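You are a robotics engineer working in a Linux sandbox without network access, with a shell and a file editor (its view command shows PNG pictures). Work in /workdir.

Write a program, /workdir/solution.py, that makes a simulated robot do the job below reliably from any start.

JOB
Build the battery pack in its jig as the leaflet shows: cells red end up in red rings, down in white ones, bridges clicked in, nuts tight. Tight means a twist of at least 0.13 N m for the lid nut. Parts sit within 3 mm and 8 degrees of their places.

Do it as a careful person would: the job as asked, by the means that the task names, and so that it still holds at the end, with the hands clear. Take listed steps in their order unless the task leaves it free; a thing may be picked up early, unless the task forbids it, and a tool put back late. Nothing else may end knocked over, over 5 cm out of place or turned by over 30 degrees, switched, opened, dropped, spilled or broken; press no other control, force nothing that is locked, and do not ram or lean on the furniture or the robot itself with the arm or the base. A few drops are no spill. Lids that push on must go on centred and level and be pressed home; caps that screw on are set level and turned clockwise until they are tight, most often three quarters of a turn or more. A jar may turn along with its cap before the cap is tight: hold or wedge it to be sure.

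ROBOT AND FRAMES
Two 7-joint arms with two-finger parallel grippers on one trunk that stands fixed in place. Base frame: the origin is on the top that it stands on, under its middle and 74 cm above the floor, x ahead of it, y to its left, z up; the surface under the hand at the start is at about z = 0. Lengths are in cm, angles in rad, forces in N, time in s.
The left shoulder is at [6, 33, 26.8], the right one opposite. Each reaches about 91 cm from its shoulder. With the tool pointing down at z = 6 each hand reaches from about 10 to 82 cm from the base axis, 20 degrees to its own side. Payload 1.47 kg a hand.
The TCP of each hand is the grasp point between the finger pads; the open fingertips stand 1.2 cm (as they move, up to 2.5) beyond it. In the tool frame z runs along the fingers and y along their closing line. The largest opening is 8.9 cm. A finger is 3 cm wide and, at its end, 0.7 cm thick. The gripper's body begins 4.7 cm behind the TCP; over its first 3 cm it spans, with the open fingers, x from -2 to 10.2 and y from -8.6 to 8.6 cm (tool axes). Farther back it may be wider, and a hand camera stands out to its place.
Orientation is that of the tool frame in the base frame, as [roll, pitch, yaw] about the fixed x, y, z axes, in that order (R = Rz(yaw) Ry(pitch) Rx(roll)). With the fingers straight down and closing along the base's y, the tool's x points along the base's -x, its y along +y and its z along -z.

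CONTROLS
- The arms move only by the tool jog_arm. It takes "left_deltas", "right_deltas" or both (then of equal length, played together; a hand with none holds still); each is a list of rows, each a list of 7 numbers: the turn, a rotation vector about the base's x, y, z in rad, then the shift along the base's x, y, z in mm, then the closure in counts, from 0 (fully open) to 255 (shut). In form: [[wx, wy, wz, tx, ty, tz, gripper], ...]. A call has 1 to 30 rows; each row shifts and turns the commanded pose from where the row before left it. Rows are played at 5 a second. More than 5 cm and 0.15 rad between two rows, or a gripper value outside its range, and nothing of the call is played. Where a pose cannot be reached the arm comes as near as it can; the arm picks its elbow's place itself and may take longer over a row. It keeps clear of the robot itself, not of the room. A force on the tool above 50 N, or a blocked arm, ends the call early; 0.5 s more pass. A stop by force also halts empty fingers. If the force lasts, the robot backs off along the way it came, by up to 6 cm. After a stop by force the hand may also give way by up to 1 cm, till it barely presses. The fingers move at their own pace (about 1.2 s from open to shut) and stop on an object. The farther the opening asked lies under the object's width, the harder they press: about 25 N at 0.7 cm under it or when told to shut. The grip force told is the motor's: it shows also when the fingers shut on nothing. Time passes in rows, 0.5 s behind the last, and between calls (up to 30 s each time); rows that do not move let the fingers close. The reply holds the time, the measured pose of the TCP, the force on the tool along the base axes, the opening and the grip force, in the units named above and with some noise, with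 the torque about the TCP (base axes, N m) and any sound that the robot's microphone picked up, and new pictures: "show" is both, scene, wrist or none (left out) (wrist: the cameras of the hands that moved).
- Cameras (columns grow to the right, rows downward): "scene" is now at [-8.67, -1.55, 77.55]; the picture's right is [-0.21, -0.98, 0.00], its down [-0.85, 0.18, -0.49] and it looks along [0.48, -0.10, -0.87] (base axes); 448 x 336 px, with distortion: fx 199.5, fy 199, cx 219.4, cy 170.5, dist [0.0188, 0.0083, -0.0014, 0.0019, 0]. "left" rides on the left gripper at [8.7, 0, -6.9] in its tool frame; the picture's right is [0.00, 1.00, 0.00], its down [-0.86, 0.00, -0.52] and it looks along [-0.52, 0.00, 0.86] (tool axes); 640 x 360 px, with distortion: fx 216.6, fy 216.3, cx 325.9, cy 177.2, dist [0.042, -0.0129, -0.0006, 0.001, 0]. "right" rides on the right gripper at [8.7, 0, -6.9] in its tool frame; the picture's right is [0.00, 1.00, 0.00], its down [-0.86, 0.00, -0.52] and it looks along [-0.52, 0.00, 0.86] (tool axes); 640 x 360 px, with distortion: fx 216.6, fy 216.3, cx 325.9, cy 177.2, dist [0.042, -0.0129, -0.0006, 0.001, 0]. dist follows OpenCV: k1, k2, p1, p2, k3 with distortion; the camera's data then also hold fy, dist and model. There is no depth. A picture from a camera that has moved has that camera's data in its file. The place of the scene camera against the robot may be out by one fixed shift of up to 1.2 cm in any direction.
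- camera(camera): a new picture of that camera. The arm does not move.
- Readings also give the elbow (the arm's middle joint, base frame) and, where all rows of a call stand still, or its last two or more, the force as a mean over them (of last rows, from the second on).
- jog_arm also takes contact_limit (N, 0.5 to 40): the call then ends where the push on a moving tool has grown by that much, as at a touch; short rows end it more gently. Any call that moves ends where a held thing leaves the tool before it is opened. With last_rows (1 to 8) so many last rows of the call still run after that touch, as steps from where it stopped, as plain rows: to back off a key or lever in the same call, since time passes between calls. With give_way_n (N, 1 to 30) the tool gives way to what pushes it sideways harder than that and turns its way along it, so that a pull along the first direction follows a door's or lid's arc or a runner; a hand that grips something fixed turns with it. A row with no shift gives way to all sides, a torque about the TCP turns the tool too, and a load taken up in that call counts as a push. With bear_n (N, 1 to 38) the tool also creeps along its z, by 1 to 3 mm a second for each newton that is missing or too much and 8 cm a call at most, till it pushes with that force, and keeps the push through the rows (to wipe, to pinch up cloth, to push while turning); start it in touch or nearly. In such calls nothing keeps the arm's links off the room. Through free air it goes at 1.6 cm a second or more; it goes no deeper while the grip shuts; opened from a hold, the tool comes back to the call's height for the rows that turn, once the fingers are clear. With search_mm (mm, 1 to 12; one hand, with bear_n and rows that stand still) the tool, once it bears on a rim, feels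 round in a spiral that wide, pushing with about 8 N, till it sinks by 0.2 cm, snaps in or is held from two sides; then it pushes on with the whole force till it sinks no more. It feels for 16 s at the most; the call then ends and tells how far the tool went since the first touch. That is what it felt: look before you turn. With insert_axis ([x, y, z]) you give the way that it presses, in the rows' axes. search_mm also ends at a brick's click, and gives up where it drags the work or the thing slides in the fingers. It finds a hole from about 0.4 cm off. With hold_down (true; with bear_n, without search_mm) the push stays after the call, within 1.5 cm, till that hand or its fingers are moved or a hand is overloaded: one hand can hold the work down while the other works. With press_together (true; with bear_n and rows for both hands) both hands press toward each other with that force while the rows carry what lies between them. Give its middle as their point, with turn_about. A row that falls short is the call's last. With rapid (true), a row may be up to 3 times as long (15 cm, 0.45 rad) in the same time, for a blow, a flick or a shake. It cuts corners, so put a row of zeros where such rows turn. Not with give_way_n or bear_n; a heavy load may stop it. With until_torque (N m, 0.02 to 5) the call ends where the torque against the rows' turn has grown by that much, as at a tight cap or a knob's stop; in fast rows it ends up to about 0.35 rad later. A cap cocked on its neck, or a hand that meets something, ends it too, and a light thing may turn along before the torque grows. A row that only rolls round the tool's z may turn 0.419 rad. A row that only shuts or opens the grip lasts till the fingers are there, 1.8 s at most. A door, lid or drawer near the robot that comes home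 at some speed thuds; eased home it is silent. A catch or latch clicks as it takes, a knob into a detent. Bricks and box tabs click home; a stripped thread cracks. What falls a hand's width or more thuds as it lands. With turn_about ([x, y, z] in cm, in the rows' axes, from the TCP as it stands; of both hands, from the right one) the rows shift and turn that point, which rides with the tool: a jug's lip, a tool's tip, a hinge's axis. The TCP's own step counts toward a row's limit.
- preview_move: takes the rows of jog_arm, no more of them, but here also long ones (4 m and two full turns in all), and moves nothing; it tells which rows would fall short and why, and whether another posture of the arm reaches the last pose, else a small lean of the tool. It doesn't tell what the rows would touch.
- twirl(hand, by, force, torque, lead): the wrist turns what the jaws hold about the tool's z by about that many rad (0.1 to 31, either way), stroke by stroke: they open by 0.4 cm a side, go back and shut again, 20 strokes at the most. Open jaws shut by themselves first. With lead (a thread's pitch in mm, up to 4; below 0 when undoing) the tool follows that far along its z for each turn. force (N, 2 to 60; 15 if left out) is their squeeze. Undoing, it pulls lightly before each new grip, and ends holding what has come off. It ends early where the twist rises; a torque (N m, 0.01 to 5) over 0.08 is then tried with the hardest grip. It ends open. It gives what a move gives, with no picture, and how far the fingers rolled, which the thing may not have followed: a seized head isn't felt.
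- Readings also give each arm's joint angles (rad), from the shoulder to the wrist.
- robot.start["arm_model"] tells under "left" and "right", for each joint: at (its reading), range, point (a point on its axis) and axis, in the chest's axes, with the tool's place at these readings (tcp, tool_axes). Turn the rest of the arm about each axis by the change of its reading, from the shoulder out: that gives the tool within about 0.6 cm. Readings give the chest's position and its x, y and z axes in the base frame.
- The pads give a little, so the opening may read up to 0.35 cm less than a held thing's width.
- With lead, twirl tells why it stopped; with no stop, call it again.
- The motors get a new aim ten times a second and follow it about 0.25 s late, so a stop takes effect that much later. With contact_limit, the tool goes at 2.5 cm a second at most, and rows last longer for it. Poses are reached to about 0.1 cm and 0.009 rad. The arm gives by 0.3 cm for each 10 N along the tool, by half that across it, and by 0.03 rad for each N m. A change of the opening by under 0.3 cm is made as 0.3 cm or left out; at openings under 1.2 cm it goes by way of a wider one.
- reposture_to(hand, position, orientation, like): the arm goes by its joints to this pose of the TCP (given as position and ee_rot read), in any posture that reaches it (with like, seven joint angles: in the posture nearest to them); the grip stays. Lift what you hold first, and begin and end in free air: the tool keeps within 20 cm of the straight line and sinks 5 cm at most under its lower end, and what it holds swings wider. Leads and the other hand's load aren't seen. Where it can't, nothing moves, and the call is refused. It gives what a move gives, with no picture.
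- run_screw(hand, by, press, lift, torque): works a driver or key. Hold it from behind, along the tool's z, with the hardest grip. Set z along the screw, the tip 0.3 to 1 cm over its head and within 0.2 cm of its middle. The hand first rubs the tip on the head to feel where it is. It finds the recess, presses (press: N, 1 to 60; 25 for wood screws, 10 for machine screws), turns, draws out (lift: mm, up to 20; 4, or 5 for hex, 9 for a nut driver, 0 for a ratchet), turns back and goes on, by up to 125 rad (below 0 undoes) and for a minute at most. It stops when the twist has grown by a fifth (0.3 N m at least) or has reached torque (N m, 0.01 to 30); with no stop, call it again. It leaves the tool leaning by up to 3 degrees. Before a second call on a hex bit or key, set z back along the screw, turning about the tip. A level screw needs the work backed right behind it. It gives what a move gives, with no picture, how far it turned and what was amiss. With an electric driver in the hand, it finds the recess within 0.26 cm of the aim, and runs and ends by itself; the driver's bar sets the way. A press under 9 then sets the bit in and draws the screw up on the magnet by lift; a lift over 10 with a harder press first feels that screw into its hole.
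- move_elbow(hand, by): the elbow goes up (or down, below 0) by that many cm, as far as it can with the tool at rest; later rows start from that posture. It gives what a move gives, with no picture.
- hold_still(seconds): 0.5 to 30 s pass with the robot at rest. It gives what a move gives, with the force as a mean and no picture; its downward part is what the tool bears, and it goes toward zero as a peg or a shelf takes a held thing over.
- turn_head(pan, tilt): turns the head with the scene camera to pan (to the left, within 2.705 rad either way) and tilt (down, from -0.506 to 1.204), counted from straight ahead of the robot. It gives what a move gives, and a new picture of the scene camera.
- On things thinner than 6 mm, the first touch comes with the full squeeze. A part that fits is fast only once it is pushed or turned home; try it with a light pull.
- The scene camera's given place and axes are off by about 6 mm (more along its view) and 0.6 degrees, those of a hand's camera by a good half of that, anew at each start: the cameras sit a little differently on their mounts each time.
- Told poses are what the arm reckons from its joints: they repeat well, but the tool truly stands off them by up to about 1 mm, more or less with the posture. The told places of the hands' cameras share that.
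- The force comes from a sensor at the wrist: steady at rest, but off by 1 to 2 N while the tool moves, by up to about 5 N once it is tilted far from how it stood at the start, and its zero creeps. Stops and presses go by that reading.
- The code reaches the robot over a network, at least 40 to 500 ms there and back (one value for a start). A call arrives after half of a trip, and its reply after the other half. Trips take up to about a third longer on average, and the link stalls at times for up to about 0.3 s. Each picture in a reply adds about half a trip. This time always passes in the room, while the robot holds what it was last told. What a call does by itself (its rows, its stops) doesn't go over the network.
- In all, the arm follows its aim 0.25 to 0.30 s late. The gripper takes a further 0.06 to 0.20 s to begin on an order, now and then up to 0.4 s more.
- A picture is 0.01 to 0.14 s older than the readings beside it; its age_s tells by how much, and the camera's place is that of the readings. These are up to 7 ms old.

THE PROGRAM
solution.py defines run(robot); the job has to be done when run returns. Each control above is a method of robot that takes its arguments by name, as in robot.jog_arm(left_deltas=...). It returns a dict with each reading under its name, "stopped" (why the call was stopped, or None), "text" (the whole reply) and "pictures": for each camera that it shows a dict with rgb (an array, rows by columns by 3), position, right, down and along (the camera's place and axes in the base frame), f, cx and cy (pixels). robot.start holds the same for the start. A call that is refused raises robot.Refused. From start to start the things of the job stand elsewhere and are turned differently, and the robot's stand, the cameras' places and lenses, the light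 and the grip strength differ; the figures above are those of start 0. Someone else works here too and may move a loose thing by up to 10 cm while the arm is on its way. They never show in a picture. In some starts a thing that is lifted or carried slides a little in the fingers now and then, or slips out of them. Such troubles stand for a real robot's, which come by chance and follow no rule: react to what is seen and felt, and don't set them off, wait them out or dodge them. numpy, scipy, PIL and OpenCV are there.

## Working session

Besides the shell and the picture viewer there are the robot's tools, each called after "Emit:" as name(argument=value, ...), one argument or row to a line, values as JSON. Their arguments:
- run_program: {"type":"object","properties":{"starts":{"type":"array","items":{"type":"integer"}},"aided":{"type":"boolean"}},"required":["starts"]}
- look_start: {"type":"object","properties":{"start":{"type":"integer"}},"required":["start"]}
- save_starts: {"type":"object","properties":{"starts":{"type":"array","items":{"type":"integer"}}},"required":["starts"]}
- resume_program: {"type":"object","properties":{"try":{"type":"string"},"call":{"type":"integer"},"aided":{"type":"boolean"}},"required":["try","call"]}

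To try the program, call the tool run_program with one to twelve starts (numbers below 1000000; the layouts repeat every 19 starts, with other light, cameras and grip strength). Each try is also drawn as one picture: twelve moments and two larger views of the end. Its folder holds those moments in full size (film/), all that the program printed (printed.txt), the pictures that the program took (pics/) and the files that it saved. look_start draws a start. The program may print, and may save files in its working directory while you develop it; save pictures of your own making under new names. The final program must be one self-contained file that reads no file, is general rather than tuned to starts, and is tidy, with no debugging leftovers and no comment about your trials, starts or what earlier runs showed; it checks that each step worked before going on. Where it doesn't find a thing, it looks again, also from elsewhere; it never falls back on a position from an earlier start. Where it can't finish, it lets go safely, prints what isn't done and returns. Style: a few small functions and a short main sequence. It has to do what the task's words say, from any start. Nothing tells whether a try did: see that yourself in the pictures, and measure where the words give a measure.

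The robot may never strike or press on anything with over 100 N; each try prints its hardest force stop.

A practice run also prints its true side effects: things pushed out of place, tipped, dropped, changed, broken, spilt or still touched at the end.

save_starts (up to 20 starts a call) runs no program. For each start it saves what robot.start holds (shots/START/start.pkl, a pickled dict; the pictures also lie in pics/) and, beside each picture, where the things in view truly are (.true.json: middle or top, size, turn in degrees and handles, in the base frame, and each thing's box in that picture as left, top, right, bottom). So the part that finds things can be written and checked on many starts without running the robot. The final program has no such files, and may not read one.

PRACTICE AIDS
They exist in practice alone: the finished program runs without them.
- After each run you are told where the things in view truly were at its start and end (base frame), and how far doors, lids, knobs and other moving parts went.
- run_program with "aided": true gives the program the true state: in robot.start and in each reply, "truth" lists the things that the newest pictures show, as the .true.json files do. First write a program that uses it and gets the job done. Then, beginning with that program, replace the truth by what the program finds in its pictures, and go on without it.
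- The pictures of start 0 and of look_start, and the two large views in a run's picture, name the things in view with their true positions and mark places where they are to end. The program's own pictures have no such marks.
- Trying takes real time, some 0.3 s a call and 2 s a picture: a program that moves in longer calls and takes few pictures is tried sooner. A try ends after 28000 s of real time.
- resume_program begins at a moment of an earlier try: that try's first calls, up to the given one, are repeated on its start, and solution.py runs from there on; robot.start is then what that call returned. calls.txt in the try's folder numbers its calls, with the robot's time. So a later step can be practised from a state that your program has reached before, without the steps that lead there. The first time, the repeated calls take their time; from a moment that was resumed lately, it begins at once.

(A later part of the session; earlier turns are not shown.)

Emit:
run_program(
  starts=[136,150,135,142,149,148,133,1050,1051,1058,1046,1056],
  aided=true,
)

```text
start 136: the program ran to its end; ended at 903 s after 275 calls; force stops 0; side effects: none; picture: runs/022_start136/film.png
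truly, at the start (base frame, cm): pack cell middle [11.5, 19.0, 0.9], turned 89.0 degrees; pack cell middle [22.3, 12.5, 4.1], turned -90.0 degrees; pack cell middle [22.3, 8.0, 4.1], turned -90.0 degrees; pack cell middle [27.8, 17.0, 4.1], turned -90.0 degrees; pack cell middle [27.8, 12.5, 4.1], turned -90.0 degrees; pack cell middle [27.8, 8.0, 4.1], turned -90.0 degrees; upper cell holder middle [33.8, 16.3, 2.1], turned 87.0 degrees; protection board middle [29.0, -20.2, 2.5], turned 15.0 degrees; pack lid middle [36.5, -30.9, 1.4], turned -91.0 degrees; contact bridge middle [21.8, -29.3, 1.5], turned -16.0 degrees; contact bridge middle [17.4, -11.5, 1.3], turned -87.0 degrees; contact bridge middle [22.4, -1.5, 1.5], turned 27.0 degrees; lid nut middle [38.1, -11.2, 1.5], turned -26.0 degrees; lid nut middle [34.3, -2.7, 1.5], turned 159.0 degrees; battery pack leaflet middle [54.5, -1.7, 13.3], turned -85.0 degrees; lower cell holder middle [28.5, -4.5, 6.1], turned -90.0 degrees
truly, at the end (base frame, cm): pack cell middle [30.3, -7.1, 4.4], turned -105.0 degrees; upper cell holder middle [28.5, -4.5, 7.9], turned 90.0 degrees; protection board middle [28.6, -4.5, 10.3], turned -90.0 degrees; pack lid middle [28.6, -4.5, 10.1], turned -90.0 degrees; contact bridge middle [28.5, -4.5, 8.4], turned 90.0 degrees; contact bridge middle [28.5, -1.9, 8.4], turned -90.0 degrees; contact bridge middle [28.5, -7.1, 8.4], turned 90.0 degrees; lid nut middle [28.5, 0.7, 11.5], turned 108.0 degrees; lid nut middle [28.5, -9.7, 11.5], turned 42.0 degrees; red work t-shirt middle [27.7, -51.2, 4.4], its own corners (two of the hem, then the upper outer ends) [[18.3, -52.0, 0.3], [28.7, -49.4, 0.2], [19.6, -63.7, 1.2], [20.9, -45.3, 0.1]], the middle of its top edge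 [38.6, -54.4, 0.4], 12% lying open; yellow bench cloth middle [48.8, 64.5, 2.4], its own corners [[55.2, 67.3, 0.2], [55.7, 58.5, 2.1], [42.9, 57.1, 1.4], [55.3, 75.6, 0.1]], 17% lying open
The pack is built.
real 2306 built 14

start 150: the program ran to its end; ended at 1028 s after 291 calls; force stops 0; side effects: none; picture: runs/022_start150/film.png
truly, at the start (base frame, cm): pack cell middle [14.4, 9.5, 3.3], turned 157.0 degrees; pack cell middle [27.3, 7.5, 4.1], turned -90.0 degrees; pack cell middle [27.3, 3.0, 4.1], turned -90.0 degrees; pack cell middle [32.8, 12.0, 4.1], turned -90.0 degrees; pack cell middle [32.8, 7.5, 4.1], turned -90.0 degrees; pack cell middle [32.8, 3.0, 4.1], turned -90.0 degrees; upper cell holder middle [40.6, 13.4, 2.1], turned 109.0 degrees; protection board middle [34.3, -26.5, 2.9], turned -90.0 degrees; pack lid middle [43.4, -32.5, 1.5], turned -80.0 degrees; contact bridge middle [24.9, -11.0, 1.5], turned -50.0 degrees; contact bridge middle [27.9, -32.3, 1.5], turned -45.0 degrees; contact bridge middle [19.4, -30.2, 0.7], turned -157.0 degrees; lid nut middle [39.6, -3.8, 1.5], turned 153.0 degrees; lid nut middle [41.4, -18.0, 1.5], turned 30.0 degrees; battery pack leaflet middle [60.5, -8.1, 13.3], turned -90.0 degrees; lower cell holder middle [33.5, -9.5, 6.1], turned -90.0 degrees
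truly, at the end (base frame, cm): pack cell middle [35.3, -12.1, 4.5], turned -103.0 degrees; pack cell middle [35.3, -9.6, 4.5], turned -105.0 degrees; pack cell middle [35.3, -7.0, 4.5], turned -166.0 degrees; upper cell holder middle [33.6, -9.6, 8.0], turned 90.0 degrees; protection board middle [33.6, -9.6, 10.3], turned -90.0 degrees; pack lid middle [33.6, -9.6, 10.1], turned -90.0 degrees; contact bridge middle [33.6, -7.0, 8.4], turned -90.0 degrees; contact bridge middle [33.6, -9.6, 8.4], turned -90.0 degrees; contact bridge middle [33.6, -12.2, 8.4], turned 90.0 degrees; lid nut middle [33.5, -14.7, 11.5], turned 7.0 degrees; lid nut middle [33.5, -4.3, 11.5], turned 65.0 degrees; red work t-shirt middle [32.7, -56.2, 4.4], its own corners (two of the hem, then the upper outer ends) [[23.4, -57.0, 0.3], [33.7, -54.4, 0.2], [24.6, -68.7, 1.2], [25.9, -50.3, 0.1]], the middle of its top edge [43.6, -59.3, 0.4], 12% lying open
Trying again: the fingers missed the bridge.
Trying again: stopped in row 14 (right hand): the force on the tool changed by as much as was asked.
The pack is built.
real 2458 built 14

start 135: the program ran to its end; ended at 1015 s after 283 calls; force stops 0; side effects: none; picture: runs/022_start135/film.png
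truly, at the start (base frame, cm): pack cell middle [19.0, 25.0, 0.9], turned 0.0 degrees; pack cell middle [22.3, 7.5, 4.1], turned -90.0 degrees; pack cell middle [22.3, 3.0, 4.1], turned -90.0 degrees; pack cell middle [27.8, 12.0, 4.1], turned -90.0 degrees; pack cell middle [27.8, 7.5, 4.1], turned -90.0 degrees; pack cell middle [27.8, 3.0, 4.1], turned -90.0 degrees; upper cell holder middle [37.4, 18.3, 2.1], turned -98.0 degrees; protection board middle [29.5, -38.3, 1.9], turned 93.0 degrees; pack lid middle [36.5, -26.5, 1.5], turned -90.0 degrees; contact bridge middle [19.9, -22.8, 1.5], turned -166.0 degrees; contact bridge middle [8.8, -13.7, 0.7], turned 134.0 degrees; contact bridge middle [24.4, -37.0, 1.5], turned 77.0 degrees; lid nut middle [34.6, -1.2, 1.5], turned -77.0 degrees; lid nut middle [35.1, -16.2, 1.5], turned -151.0 degrees; battery pack leaflet middle [55.8, -6.2, 13.3], turned -97.0 degrees; lower cell holder middle [28.5, -9.5, 6.1], turned -90.0 degrees
truly, at the end (base frame, cm): pack cell middle [30.3, -9.5, 4.5], turned -73.0 degrees; pack cell middle [26.8, -6.9, 4.5], turned -90.0 degrees; pack cell middle [30.3, -12.1, 4.5], turned -109.0 degrees; pack cell middle [26.7, -12.1, 4.4], turned -90.0 degrees; pack cell middle [30.3, -7.0, 4.5], turned -85.0 degrees; upper cell holder middle [28.5, -9.5, 8.0], turned -90.0 degrees; protection board middle [28.5, -9.5, 10.3], turned -90.0 degrees; pack lid middle [28.5, -9.5, 10.1], turned -90.0 degrees; contact bridge middle [28.5, -9.5, 8.4], turned -91.0 degrees; contact bridge middle [28.5, -6.9, 8.4], turned 90.0 degrees; contact bridge middle [28.5, -12.1, 8.4], turned -90.0 degrees; lid nut middle [28.5, -14.7, 11.5], turned 163.0 degrees; lid nut middle [28.5, -4.3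, 11.5], turned -20.0 degrees; red work t-shirt middle [27.7, -56.2, 4.4], its own corners (two of the hem, then the upper outer ends) [[18.4, -57.0, 0.3], [28.7, -54.4, 0.2], [19.6, -68.7, 1.2], [20.9, -50.3, 0.1]], the middle of its top edge [38.6, -59.4, 0.4], 12% lying open; yellow bench cloth middle [48.8, 59.5, 2.4], its own corners [[55.2, 62.3, 0.2], [55.7, 53.5, 2.1], [42.9, 52.1, 1.4], [55.3, 70.6, 0.1]], 17% lying open
Trying again: stopped in row 5 (right hand): the held thing left the tool.
The pack is built.
real 2465 built 14

start 142: the program ran to its end; ended at 1007 s after 281 calls; force stops 0; side effects: none; picture: runs/022_start142/film.png
truly, at the start (base frame, cm): pack cell middle [7.5, 18.0, 3.3], turned 131.0 degrees; pack cell middle [22.3, 12.5, 4.1], turned -90.0 degrees; pack cell middle [22.3, 8.0, 4.1], turned -90.0 degrees; pack cell middle [27.8, 17.0, 4.1], turned -90.0 degrees; pack cell middle [27.8, 12.5, 4.1], turned -90.0 degrees; pack cell middle [27.8, 8.0, 4.1], turned -90.0 degrees; upper cell holder middle [38.8, 12.8, 2.1], turned 84.0 degrees; protection board middle [26.8, -23.7, 2.7], turned 79.0 degrees; pack lid middle [38.4, -25.7, 1.5], turned 71.0 degrees; contact bridge middle [19.6, -9.7, 1.5], turned 12.0 degrees; contact bridge middle [1.3, -20.4, 0.7], turned -73.0 degrees; contact bridge middle [22.8, -3.2, 1.5], turned 174.0 degrees; lid nut middle [41.2, -7.1, 1.0], turned 5.0 degrees; lid nut middle [34.9, -5.5, 1.5], turned -101.0 degrees; battery pack leaflet middle [57.9, -9.0, 13.3], turned -90.0 degrees; lower cell holder middle [28.5, -4.5, 6.1], turned -90.0 degrees
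truly, at the end (base frame, cm): pack cell middle [30.3, -4.6, 4.5], turned 116.0 degrees; pack cell middle [30.3, -7.1, 4.5], turned -88.0 degrees; pack cell middle [30.3, -2.0, 4.5], turned -106.0 degrees; pack cell middle [26.8, -7.1, 4.4], turned -104.0 degrees; upper cell holder middle [28.5, -4.5, 7.9], turned 90.0 degrees; protection board middle [28.5, -4.5, 10.3], turned -90.0 degrees; pack lid middle [28.5, -4.6, 10.1], turned -90.0 degrees; contact bridge middle [28.5, -1.9, 8.4], turned 90.0 degrees; contact bridge middle [28.5, -4.5, 8.4], turned -90.0 degrees; lid nut middle [28.5, -9.7, 11.5], turned -151.0 degrees; lid nut middle [28.5, 0.7, 11.5], turned -86.0 degrees; red work t-shirt middle [27.7, -51.2, 4.4], its own corners (two of the hem, then the upper outer ends) [[18.4, -52.0, 0.3], [28.7, -49.4, 0.2], [19.6, -63.7, 1.2], [20.9, -45.3, 0.1]], the middle of its top edge [38.6, -54.4, 0.4], 12% lying open; yellow bench cloth middle [48.7, 64.5, 2.4], its own corners [[55.2, 67.3, 0.2], [55.7, 58.5, 2.1], [42.9, 57.1, 1.4], [55.3, 75.6, 0.1]], 17% lying open
Trying again: reposture_to was refused: it found no way there.
Trying again: reposture_to was refused: it found no way there.
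The pack is built.
real 2535 built 14

start 149: the program ran to its end; ended at 1032 s after 271 calls; force stops 0; side effects: none; picture: runs/022_start149/film.png
truly, at the start (base frame, cm): pack cell middle [20.0, 26.6, 4.1], turned -64.0 degrees; pack cell middle [22.3, 22.5, 4.1], turned -90.0 degrees; pack cell middle [22.3, 18.0, 4.1], turned -90.0 degrees; pack cell middle [27.8, 27.0, 4.1], turned -90.0 degrees; pack cell middle [27.8, 22.5, 4.1], turned -90.0 degrees; pack cell middle [27.8, 18.0, 4.1], turned -90.0 degrees; upper cell holder middle [15.8, 11.2, 2.0], turned -171.0 degrees; protection board middle [29.3, -16.6, 2.8], turned -91.0 degrees; pack lid middle [36.5, -11.5, 1.5], turned -90.0 degrees; contact bridge middle [14.7, -13.9, 0.7], turned 19.0 degrees; contact bridge middle [25.9, -6.6, 1.5], turned -60.0 degrees; contact bridge middle [18.7, -20.3, 1.5], turned -41.0 degrees; lid nut middle [40.3, 8.1, 1.5], turned -93.0 degrees; lid nut middle [36.7, 2.9, 1.5], turned -90.0 degrees; battery pack leaflet middle [57.2, 4.4, 13.3], turned -93.0 degrees; lower cell holder middle [28.5, 5.5, 6.1], turned -90.0 degrees
truly, at the end (base frame, cm): pack cell middle [26.8, 2.9, 4.5], turned 1.0 degrees; pack cell middle [30.3, 2.9, 4.4], turned -119.0 degrees; upper cell holder middle [28.6, 5.5, 8.0], turned 90.0 degrees; protection board middle [28.6, 5.5, 10.3], turned -90.0 degrees; pack lid middle [28.6, 5.5, 10.1], turned -90.0 degrees; contact bridge middle [28.6, 2.9, 8.4], turned 90.0 degrees; lid nut middle [28.5, 10.7, 11.5], turned 46.0 degrees; lid nut middle [28.5, 0.3, 11.5], turned 150.0 degrees; red work t-shirt middle [27.7, -41.2, 4.4], its own corners (two of the hem, then the upper outer ends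) [[18.3, -42.0, 0.3], [28.7, -39.4, 0.2], [19.6, -53.7, 1.2], [20.9, -35.3, 0.1]], the middle of its top edge [38.6, -44.4, 0.4], 12% lying open; yellow bench cloth middle [48.8, 74.5, 2.4], its own corners [[55.2, 77.3, 0.2], [55.7, 68.5, 2.1], [42.9, 67.1, 1.4], [55.3, 85.6, 0.1]], 17% lying open
Trying again: stopped in row 14 (right hand): the force on the tool changed by as much as was asked.
The pack is built.
real 2461 built 14

start 148: the program ran to its end; ended at 999 s after 288 calls; force stops 0; side effects: none; picture: runs/022_start148/film.png
truly, at the start (base frame, cm): pack cell middle [25.3, 15.5, 4.1], turned -46.0 degrees; pack cell middle [27.3, 7.5, 4.1], turned -90.0 degrees; pack cell middle [27.3, 3.0, 4.1], turned -90.0 degrees; pack cell middle [32.8, 12.0, 4.1], turned -90.0 degrees; pack cell middle [35.4, 7.2, 4.1], turned -84.0 degrees; pack cell middle [32.8, 3.0, 4.1], turned -90.0 degrees; upper cell holder middle [40.6, 17.6, 2.1], turned -93.0 degrees; protection board middle [32.8, -38.7, 1.9], turned 83.0 degrees; pack lid middle [44.0, -31.3, 1.5], turned 89.0 degrees; contact bridge middle [23.7, -36.9, 1.5], turned -103.0 degrees; contact bridge middle [15.3, -14.9, 0.7], turned 95.0 degrees; contact bridge middle [30.2, -26.1, 1.5], turned 17.0 degrees; lid nut middle [46.4, -9.6, 1.0], turned 65.0 degrees; lid nut middle [39.3, -13.3, 1.5], turned 9.0 degrees; lower cell holder middle [33.5, -9.5, 6.1], turned -90.0 degrees; battery assembly jig middle [33.5, -9.5, 1.1], turned -90.0 degrees
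truly, at the end (base frame, cm): pack cell middle [31.8, -12.1, 4.4], turned -62.0 degrees; pack cell middle [35.3, -6.9, 4.4], turned -93.0 degrees; pack cell middle [35.3, -9.5, 4.4], turned -101.0 degrees; pack cell middle [35.3, -12.1, 4.4], turned -106.0 degrees; upper cell holder middle [33.6, -9.5, 7.9], turned -90.0 degrees; protection board middle [33.6, -9.6, 10.3], turned -90.0 degrees; pack lid middle [33.6, -9.5, 10.1], turned -90.0 degrees; contact bridge middle [33.6, -12.1, 8.4], turned 90.0 degrees; contact bridge middle [33.6, -9.5, 8.4], turned 91.0 degrees; contact bridge middle [33.6, -6.9, 8.4], turned 90.0 degrees; lid nut middle [33.5, -14.7, 11.5], turned -55.0 degrees; lid nut middle [33.5, -4.3, 11.5], turned 25.0 degrees; red work t-shirt middle [32.7, -56.2, 4.4], its own corners (two of the hem, then the upper outer ends) [[23.4, -57.0, 0.3], [33.7, -54.4, 0.2], [24.6, -68.7, 1.2], [25.9, -50.3, 0.1]], the middle of its top edge [43.6, -59.3, 0.4], 12% lying open
Trying again: a bridge did not click in.
The pack is built.
real 2569 built 14

start 133: the program ran to its end; ended at 858 s after 237 calls; force stops 0; side effects: none; picture: runs/022_start133/film.png
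truly, at the start (base frame, cm): pack cell middle [25.2, 19.0, 4.1], turned 61.0 degrees; pack cell middle [27.3, 12.5, 4.1], turned -90.0 degrees; pack cell middle [27.3, 8.0, 4.1], turned -90.0 degrees; pack cell middle [32.8, 17.0, 4.1], turned -90.0 degrees; pack cell middle [32.8, 12.5, 4.1], turned -90.0 degrees; pack cell middle [32.8, 8.0, 4.1], turned -90.0 degrees; upper cell holder middle [39.0, 10.4, 2.1], turned 84.0 degrees; protection board middle [32.3, -31.1, 2.3], turned 76.0 degrees; pack lid middle [43.9, -20.8, 1.5], turned -101.0 degrees; contact bridge middle [31.2, -14.6, 1.5], turned -136.0 degrees; contact bridge middle [22.3, -10.8, 1.5], turned -168.0 degrees; contact bridge middle [24.0, -33.0, 1.5], turned -73.0 degrees; lid nut middle [45.4, -4.5, 1.5], turned -10.0 degrees; lid nut middle [41.7, -7.1, 1.5], turned -90.0 degrees; battery pack leaflet middle [60.8, -7.6, 13.3], turned -86.0 degrees; lower cell holder middle [33.5, -4.5, 6.1], turned -90.0 degrees
truly, at the end (base frame, cm): pack cell middle [31.8, -7.0, 4.4], turned -105.0 degrees; pack cell middle [31.8, -4.4, 4.5], turned -78.0 degrees; pack cell middle [35.3, -7.0, 4.4], turned -117.0 degrees; pack cell middle [31.8, -1.8, 4.5], turned -103.0 degrees; upper cell holder middle [33.6, -4.4, 7.9], turned 90.0 degrees; protection board middle [33.6, -4.4, 10.3], turned -90.0 degrees; pack lid middle [33.6, -4.4, 10.1], turned -90.0 degrees; lid nut middle [33.5, 0.8, 11.5], turned -10.0 degrees; lid nut middle [33.5, -9.6, 11.5], turned 120.0 degrees; red work t-shirt middle [32.7, -51.2, 4.4], its own corners (two of the hem, then the upper outer ends) [[23.4, -52.0, 0.3], [33.7, -49.4, 0.2], [24.6, -63.7, 1.2], [25.9, -45.3, 0.1]], the middle of its top edge [43.6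, -54.3, 0.4], 12% lying open
The pack is built.
real 2225 built 14

start 1050: the program ran to its end; ended at 2094 s after 494 calls; force stops 0; side effects: none; picture: runs/022_start1050/film.png
truly, at the start (base frame, cm): pack cell middle [24.0, 11.6, 4.1], turned -124.0 degrees; pack cell middle [27.3, 7.5, 4.1], turned -90.0 degrees; pack cell middle [27.3, 3.0, 4.1], turned -90.0 degrees; pack cell middle [32.8, 12.0, 4.1], turned -90.0 degrees; pack cell middle [32.8, 7.5, 4.1], turned -90.0 degrees; pack cell middle [32.8, 3.0, 4.1], turned -90.0 degrees; upper cell holder middle [37.6, 20.7, 2.0], turned 150.0 degrees; protection board middle [34.3, -26.5, 2.9], turned -90.0 degrees; pack lid middle [43.2, -25.6, 1.5], turned -63.0 degrees; contact bridge middle [24.4, -16.9, 1.5], turned -84.0 degrees; contact bridge middle [25.9, -21.6, 1.5], turned -100.0 degrees; contact bridge middle [24.5, -10.6, 1.5], turned 74.0 degrees; lid nut middle [43.8, -5.1, 1.5], turned 162.0 degrees; lid nut middle [42.3, -14.7, 1.5], turned 101.0 degrees; lower cell holder middle [33.5, -9.5, 6.1], turned -90.0 degrees; battery assembly jig middle [33.5, -9.5, 1.1], turned -90.0 degrees
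truly, at the end (base frame, cm): upper cell holder middle [33.5, -9.6, 8.0], turned 90.0 degrees; protection board middle [33.5, -9.5, 10.3], turned -90.0 degrees; pack lid middle [24.6, -9.3, 1.5], turned -84.0 degrees; contact bridge middle [33.5, -12.2, 8.4], turned -90.0 degrees; contact bridge middle [33.5, -9.6, 8.4], turned -90.0 degrees; contact bridge middle [33.5, -7.0, 8.4], turned 90.0 degrees; lid nut middle [43.8, -5.1, 1.5], turned 162.0 degrees; lid nut middle [42.3, -14.7, 1.5], turned 101.0 degrees; red work t-shirt middle [32.7, -56.2, 4.4], its own corners (two of the hem, then the upper outer ends) [[23.4, -57.0, 0.3], [33.7, -54.4, 0.2], [24.6, -68.7, 1.2], [25.9, -50.3, 0.1]], the middle of its top edge [43.6, -59.3, 0.4], 12% lying open
Trying again: the held thing left the tool.
Trying again: the held thing left the tool.
Trying again: the held thing left the tool.
Trying again: no lid was found.
Trying again: no lid was found.
Trying again: no lid was found.
Trying again: no lid was found.
Trying again: no lid was found.
Trying again: no lid was found.
Trying again: no lid was found.
Trying again: no lid was found.
Trying again: no lid was found.
Trying again: no lid was found.
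Trying again: there is no way to take the lid.
Trying again: no lid was found.
Trying again: no lid was found.
Stopped because the lid could not be fitted. Not done: lid, nut, tightening the nuts.
real 3619 built 11

start 1051: the program ran to its end; ended at 1823 s after 341 calls; force stops 0; side effects: none; picture: runs/022_start1051/film.png
truly, at the start (base frame, cm): pack cell middle [20.5, 12.4, 3.3], turned 21.0 degrees; pack cell middle [27.3, 7.5, 4.1], turned -90.0 degrees; pack cell middle [27.3, 3.0, 4.1], turned -90.0 degrees; pack cell middle [32.8, 12.0, 4.1], turned -90.0 degrees; pack cell middle [32.8, 7.5, 4.1], turned -90.0 degrees; pack cell middle [32.8, 3.0, 4.1], turned -90.0 degrees; upper cell holder middle [44.4, 6.0, 2.1], turned 91.0 degrees; protection board middle [34.3, -26.5, 2.9], turned -90.0 degrees; pack lid middle [42.2, -35.4, 1.4], turned 89.0 degrees; contact bridge middle [15.3, -19.1, 0.7], turned 71.0 degrees; contact bridge middle [23.8, -15.5, 1.5], turned 1.0 degrees; contact bridge middle [24.3, -9.6, 1.5], turned 72.0 degrees; lid nut middle [42.1, -13.8, 1.5], turned 63.0 degrees; lid nut middle [40.2, -21.2, 1.5], turned -162.0 degrees; battery pack leaflet middle [60.8, -17.6, 13.3], turned -91.0 degrees; lower cell holder middle [33.5, -9.5, 6.1], turned -90.0 degrees
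truly, at the end (base frame, cm): pack cell middle [31.8, -12.1, 4.5], turned 21.0 degrees; pack cell middle [28.0, 6.8, 4.5], turned -93.0 degrees; pack cell middle [35.3, -9.5, 4.5], turned 32.0 degrees; pack cell middle [35.3, -6.9, 4.5], turned -104.0 degrees; pack cell middle [31.8, -6.9, 4.5], turned -105.0 degrees; pack cell middle [31.8, -9.5, 4.5], turned -107.0 degrees; upper cell holder middle [44.4, 6.0, 2.1], turned 91.0 degrees; protection board middle [34.3, -26.5, 2.9], turned -90.0 degrees; pack lid middle [42.2, -35.4, 1.4], turned 89.0 degrees; contact bridge middle [15.3, -19.1, 0.7], turned 71.0 degrees; contact bridge middle [23.8, -15.5, 1.5], turned 1.0 degrees; contact bridge middle [24.3, -9.6, 1.5], turned 72.0 degrees; lid nut middle [42.1, -13.8, 1.5], turned 63.0 degrees; lid nut middle [40.2, -21.2, 1.5], turned -162.0 degrees; red work t-shirt middle [32.7, -56.2, 4.4], its own corners (two of the hem, then the upper outer ends) [[23.4, -57.0, 0.3], [33.7, -54.4, 0.2], [24.6, -68.7, 1.2], [25.9, -50.3, 0.1]], the middle of its top edge [43.6, -59.3, 0.4], 12% lying open; battery pack leaflet middle [60.8, -17.6, 13.3], turned -91.0 degrees
Trying again: the held thing left the tool.
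Trying again: there is no way to take the cell.
Trying again: the cell is not where it was.
Trying again: the cell is not where it was.
Trying again: the cell is not where it was.
Trying again: the cell is not where it was.
Trying again: the cell is not where it was.
Trying again: the cell is not where it was.
Trying again: no cell was found.
Trying again: the cell is not where it was.
Trying again: the cell is not where it was.
Trying again: the cell is not where it was.
Trying again: the cell is not where it was.
Trying again: the cell is not where it was.
Trying again: no cell was found.
Trying again: the cell is not where it was.
Stopped because the cell could not be fitted. Not done: upper holder, lid, board, cell, bridge, nut, tightening the nuts.
real 3378 built 5

start 1058: the program ran to its end; ended at 1244 s after 327 calls; force stops 0; side effects: none; picture: runs/022_start1058/film.png
truly, at the start (base frame, cm): pack cell middle [18.4, 17.1, 4.1], turned -127.0 degrees; pack cell middle [22.3, 7.5, 4.1], turned -90.0 degrees; pack cell middle [22.3, 3.0, 4.1], turned -90.0 degrees; pack cell middle [27.8, 12.0, 4.1], turned -90.0 degrees; pack cell middle [27.8, 7.5, 4.1], turned -90.0 degrees; pack cell middle [27.8, 3.0, 4.1], turned -90.0 degrees; upper cell holder middle [36.7, 10.9, 2.1], turned 172.0 degrees; protection board middle [27.5, -37.0, 1.9], turned 2.0 degrees; pack lid middle [37.2, -25.5, 1.5], turned 92.0 degrees; contact bridge middle [19.0, -15.9, 1.5], turned -6.0 degrees; contact bridge middle [18.4, -8.2, 1.5], turned -40.0 degrees; contact bridge middle [19.1, -31.4, 1.5], turned 57.0 degrees; lid nut middle [36.7, -6.9, 1.5], turned -90.0 degrees; lid nut middle [36.7, -12.1, 1.5], turned -90.0 degrees; battery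 pack leaflet middle [54.6, -17.6, 13.3], turned -95.0 degrees; lower cell holder middle [28.5, -9.5, 6.1], turned -90.0 degrees
truly, at the end (base frame, cm): pack cell middle [30.3, -9.6, 4.5], turned -158.0 degrees; pack cell middle [26.8, -7.0, 4.5], turned -92.0 degrees; pack cell middle [30.3, -12.2, 4.5], turned -106.0 degrees; pack cell middle [30.3, -7.0, 4.5], turned -87.0 degrees; upper cell holder middle [28.5, -9.5, 8.0], turned -90.0 degrees; protection board middle [28.5, -9.5, 10.3], turned -90.0 degrees; pack lid middle [29.2, -21.2, 2.2], turned 179.0 degrees; contact bridge middle [28.5, -9.5, 8.4], turned -90.0 degrees; contact bridge middle [28.5, -6.9, 8.4], turned -90.0 degrees; contact bridge middle [28.6, -12.1, 8.4], turned -90.0 degrees; lid nut middle [36.7, -6.9, 1.5], turned -90.0 degrees; lid nut middle [36.7, -12.1, 1.5], turned -90.0 degrees; red work t-shirt middle [27.7, -56.2, 4.4], its own corners (two of the hem, then the upper outer ends) [[18.4, -57.0, 0.3], [28.7, -54.4, 0.2], [19.6, -68.7, 1.2], [20.9, -50.3, 0.1]], the middle of its top edge [38.6, -59.4, 0.4], 12% lying open; battery pack leaflet middle [54.6, -17.6, 13.3], turned -95.0 degrees; yellow bench cloth middle [48.8, 59.5, 2.4], its own corners [[55.2, 62.3, 0.2], [55.7, 53.5, 2.1], [42.9, 52.1, 1.4], [55.3, 70.6, 0.1]], 17% lying open
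Trying again: the held thing left the tool.
Trying again: the held thing left the tool.
Trying again: the held thing left the tool.
Trying again: the held thing left the tool.
Trying again: there is no way to take the lid.
Trying again: there is no way to take the lid.
Trying again: there is no way to take the lid.
Trying again: there is no way to take the lid.
Trying again: there is no way to take the lid.
Trying again: there is no way to take the lid.
Trying again: there is no way to take the lid.
Trying again: there is no way to take the lid.
Trying again: there is no way to take the lid.
Trying again: there is no way to take the lid.
Trying again: there is no way to take the lid.
Trying again: there is no way to take the lid.
Trying again: there is no way to take the lid.
Stopped because the lid could not be fitted. Not done: lid, nut, tightening the nuts.
real 2336 built 11

start 1046: the program ran to its end; ended at 889 s after 186 calls; force stops 0; side effects: none; picture: runs/022_start1046/film.png
truly, at the start (base frame, cm): pack cell middle [22.2, 15.3, 4.1], turned 105.0 degrees; pack cell middle [27.3, 7.5, 4.1], turned -90.0 degrees; pack cell middle [27.3, 3.0, 4.1], turned -90.0 degrees; pack cell middle [32.8, 12.0, 4.1], turned -90.0 degrees; pack cell middle [32.8, 7.5, 4.1], turned -90.0 degrees; pack cell middle [32.8, 3.0, 4.1], turned -90.0 degrees; upper cell holder middle [43.7, 16.8, 2.1], turned -175.0 degrees; protection board middle [34.3, -26.5, 2.9], turned -90.0 degrees; pack lid middle [42.1, -33.9, 1.5], turned -96.0 degrees; contact bridge middle [23.5, -17.4, 1.5], turned 42.0 degrees; contact bridge middle [7.5, -14.4, 0.7], turned -129.0 degrees; contact bridge middle [29.1, -35.0, 1.5], turned -28.0 degrees;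 lid nut middle [42.9, -6.2, 1.5], turned 158.0 degrees; lid nut middle [44.2, -15.9, 1.5], turned 116.0 degrees; lower cell holder middle [33.5, -9.5, 6.1], turned -90.0 degrees; battery assembly jig middle [33.5, -9.5, 1.1], turned -90.0 degrees
truly, at the end (base frame, cm): pack cell middle [31.8, -12.1, 4.5], turned 82.0 degrees; pack cell middle [25.0, -16.1, 1.7], turned 29.0 degrees; pack cell middle [31.7, -9.4, 4.5], turned -74.0 degrees; pack cell middle [35.3, -6.9, 4.5], turned -106.0 degrees; pack cell middle [31.8, -6.9, 4.5], turned -105.0 degrees; pack cell middle [32.8, 3.0, 4.1], turned -90.0 degrees; upper cell holder middle [43.7, 16.8, 2.1], turned -175.0 degrees; protection board middle [34.3, -26.5, 2.9], turned -90.0 degrees; pack lid middle [42.1, -33.9, 1.5], turned -96.0 degrees; contact bridge middle [23.4, -17.5, 1.5], turned 36.0 degrees; contact bridge middle [7.5, -14.4, 0.7], turned -129.0 degrees; contact bridge middle [29.1, -35.0, 1.5], turned -28.0 degrees; lid nut middle [42.9, -6.2, 1.5], turned 158.0 degrees; lid nut middle [44.2, -15.9, 1.5], turned 116.0 degrees; red work t-shirt middle [32.7, -56.2, 4.4], its own corners (two of the hem, then the upper outer ends) [[23.4, -57.0, 0.3], [33.7, -54.4, 0.2], [24.6, -68.7, 1.2], [25.9, -50.3, 0.1]], the middle of its top edge [43.6, -59.3, 0.4], 12% lying open
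Trying again: the held thing left the tool.
Trying again: there is no way to take the cell.
Trying again: there is no way to take the cell.
Trying again: there is no way to take the cell.
Trying again: there is no way to take the cell.
Trying again: there is no way to take the cell.
Trying again: there is no way to take the cell.
Trying again: there is no way to take the cell.
Trying again: there is no way to take the cell.
Trying again: there is no way to take the cell.
Trying again: there is no way to take the cell.
Trying again: there is no way to take the cell.
Trying again: there is no way to take the cell.
Trying again: there is no way to take the cell.
Trying again: there is no way to take the cell.
Stopped because the cell could not be fitted. Not done: upper holder, lid, board, cell, bridge, nut, tightening the nuts.
real 1794 built 4

start 1056: the program ran to its end; ended at 847 s after 209 calls; force stops 0; side effects: none; picture: runs/022_start1056/film.png
truly, at the start (base frame, cm): pack cell middle [12.0, 20.2, 3.3], turned -12.0 degrees; pack cell middle [27.3, 17.5, 4.1], turned -90.0 degrees; pack cell middle [27.3, 13.0, 4.1], turned -90.0 degrees; pack cell middle [32.8, 22.0, 4.1], turned -90.0 degrees; pack cell middle [32.8, 17.5, 4.1], turned -90.0 degrees; pack cell middle [32.8, 13.0, 4.1], turned -90.0 degrees; upper cell holder middle [42.4, 22.7, 2.1], turned 80.0 degrees; protection board middle [34.3, -16.5, 2.9], turned -90.0 degrees; pack lid middle [41.5, -16.5, 1.5], turned -90.0 degrees; contact bridge middle [19.3, -20.1, 0.9], turned 106.0 degrees; contact bridge middle [24.1, -15.2, 1.5], turned 72.0 degrees; contact bridge middle [26.1, 2.7, 1.5], turned 170.0 degrees; lid nut middle [42.0, 7.3, 1.5], turned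 -93.0 degrees; lid nut middle [39.2, -7.1, 1.5], turned 99.0 degrees; battery pack leaflet middle [62.7, 0.3, 13.3], turned -89.0 degrees; lower cell holder middle [33.5, 0.5, 6.1], turned -90.0 degrees
truly, at the end (base frame, cm): pack cell middle [31.8, -2.1, 4.5], turned 136.0 degrees; pack cell middle [28.4, 3.5, 1.7], turned -165.0 degrees; pack cell middle [31.8, 0.5, 4.5], turned -90.0 degrees; pack cell middle [32.8, 22.0, 4.1], turned -90.0 degrees; pack cell middle [31.7, 3.0, 4.5], turned -105.0 degrees; pack cell middle [35.3, 3.0, 4.5], turned -95.0 degrees; upper cell holder middle [42.4, 22.7, 2.1], turned 80.0 degrees; protection board middle [34.3, -16.5, 2.9], turned -90.0 degrees; pack lid middle [41.5, -16.5, 1.5], turned -90.0 degrees; contact bridge middle [19.3, -20.1, 0.9], turned 106.0 degrees; contact bridge middle [24.1, -15.2, 1.5], turned 72.0 degrees; contact bridge middle [26.0, 2.7, 1.5], turned 174.0 degrees; lid nut middle [42.0, 7.3, 1.5], turned -93.0 degrees; lid nut middle [39.2, -7.1, 1.5], turned 99.0 degrees; red work t-shirt middle [32.7, -46.2, 4.4], its own corners (two of the hem, then the upper outer ends) [[23.4, -47.0, 0.3], [33.7, -44.4, 0.2], [24.6, -58.7, 1.2], [25.9, -40.3, 0.1]], the middle of its top edge [43.6, -49.3, 0.4], 12% lying open
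Trying again: the held thing left the tool.
Trying again: there is no way to take the cell.
Trying again: there is no way to take the cell.
Trying again: there is no way to take the cell.
Trying again: there is no way to take the cell.
Trying again: there is no way to take the cell.
Trying again: there is no way to take the cell.
Trying again: there is no way to take the cell.
Trying again: there is no way to take the cell.
Trying again: there is no way to take the cell.
Trying again: there is no way to take the cell.
Trying again: there is no way to take the cell.
Trying again: there is no way to take the cell.
Trying again: there is no way to take the cell.
Trying again: there is no way to take the cell.
Stopped because the cell could not be fitted. Not done: upper holder, lid, board, cell, bridge, nut, tightening the nuts.
real 1810 built 4
```

```bash
cd /workdir && ls && wc -l src/*.py && cat build.sh && ls runs | tail -30
```

```text
__pycache__
build.sh
d.py
d2.py
ed.py
inst.pkl
kin.py
lg.sh
lib.py
looks.pkl
m4.pkl
mos.py
mounts.pkl
odd.sh
off.py
oldlib.py
pics
q.py
rp.py
runs
sh.sh
shots
sim.py
solution.py
src
src_019
src_020
src_021
src_022
st.py
st2.py
start0
t1.py
t10.py
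t11.py
t12.py
t13.py
t14.py
t15.py
t16.py
t17.py
t18.py
t19.py
t2.py
t20.py
t21.py
t22.py
t23.py
t24.py
t25.py
t26.py
t27.py
t28.py
t29.py
t3.py
t30.py
t31.py
t32.py
t33.py
t34.py
t35.py
t36.py
t37.py
t38.py
t39.py
t4.py
t40.py
t41.py
t42.py
t43.py
t44.py
t45.py
t46.py
t47.py
t48.py
t49.py
t5.py
t50.py
t51.py
t52.py
t53.py
t6.py
t7.py
t8.py
t9.py
truth_all.txt
tw.py
v
xlib.py
xp.py
zf.sh
  205 src/10_geometry.py
   63 src/20_things.py
   82 src/25_kinds.py
  244 src/30_vision.py
  191 src/40_arms.py
  185 src/50_bench.py
  247 src/60_finding.py
  121 src/70_planning.py
  151 src/80_handling.py
  275 src/90_building.py
   96 src/dev.py
   43 src/exp_nut.py
 1903 total
#!/bin/bash
cd /workdir
cat src/[0-9]*.py > lib.py
if [ "$1" = dev ]; then (cat lib.py; sed "s/skip_nuts=SKIP/skip_nuts=${2:-0}/" src/dev.py) > solution.py; elif [ "$1" = final ]; then cp lib.py solution.py; fi
python3 -m py_compile lib.py solution.py
020_start104
020_start110
020_start111
020_start112
020_start97
020_start98
021_start1031
021_start1032
021_start1039
021_start1040
021_start115
021_start117
021_start118
021_start122
021_start124
021_start125
021_start131
021_start132
022_start1046
022_start1050
022_start1051
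022_start1056
022_start1058
022_start133
022_start135
022_start136
022_start142
022_start148
022_start149
022_start150
```

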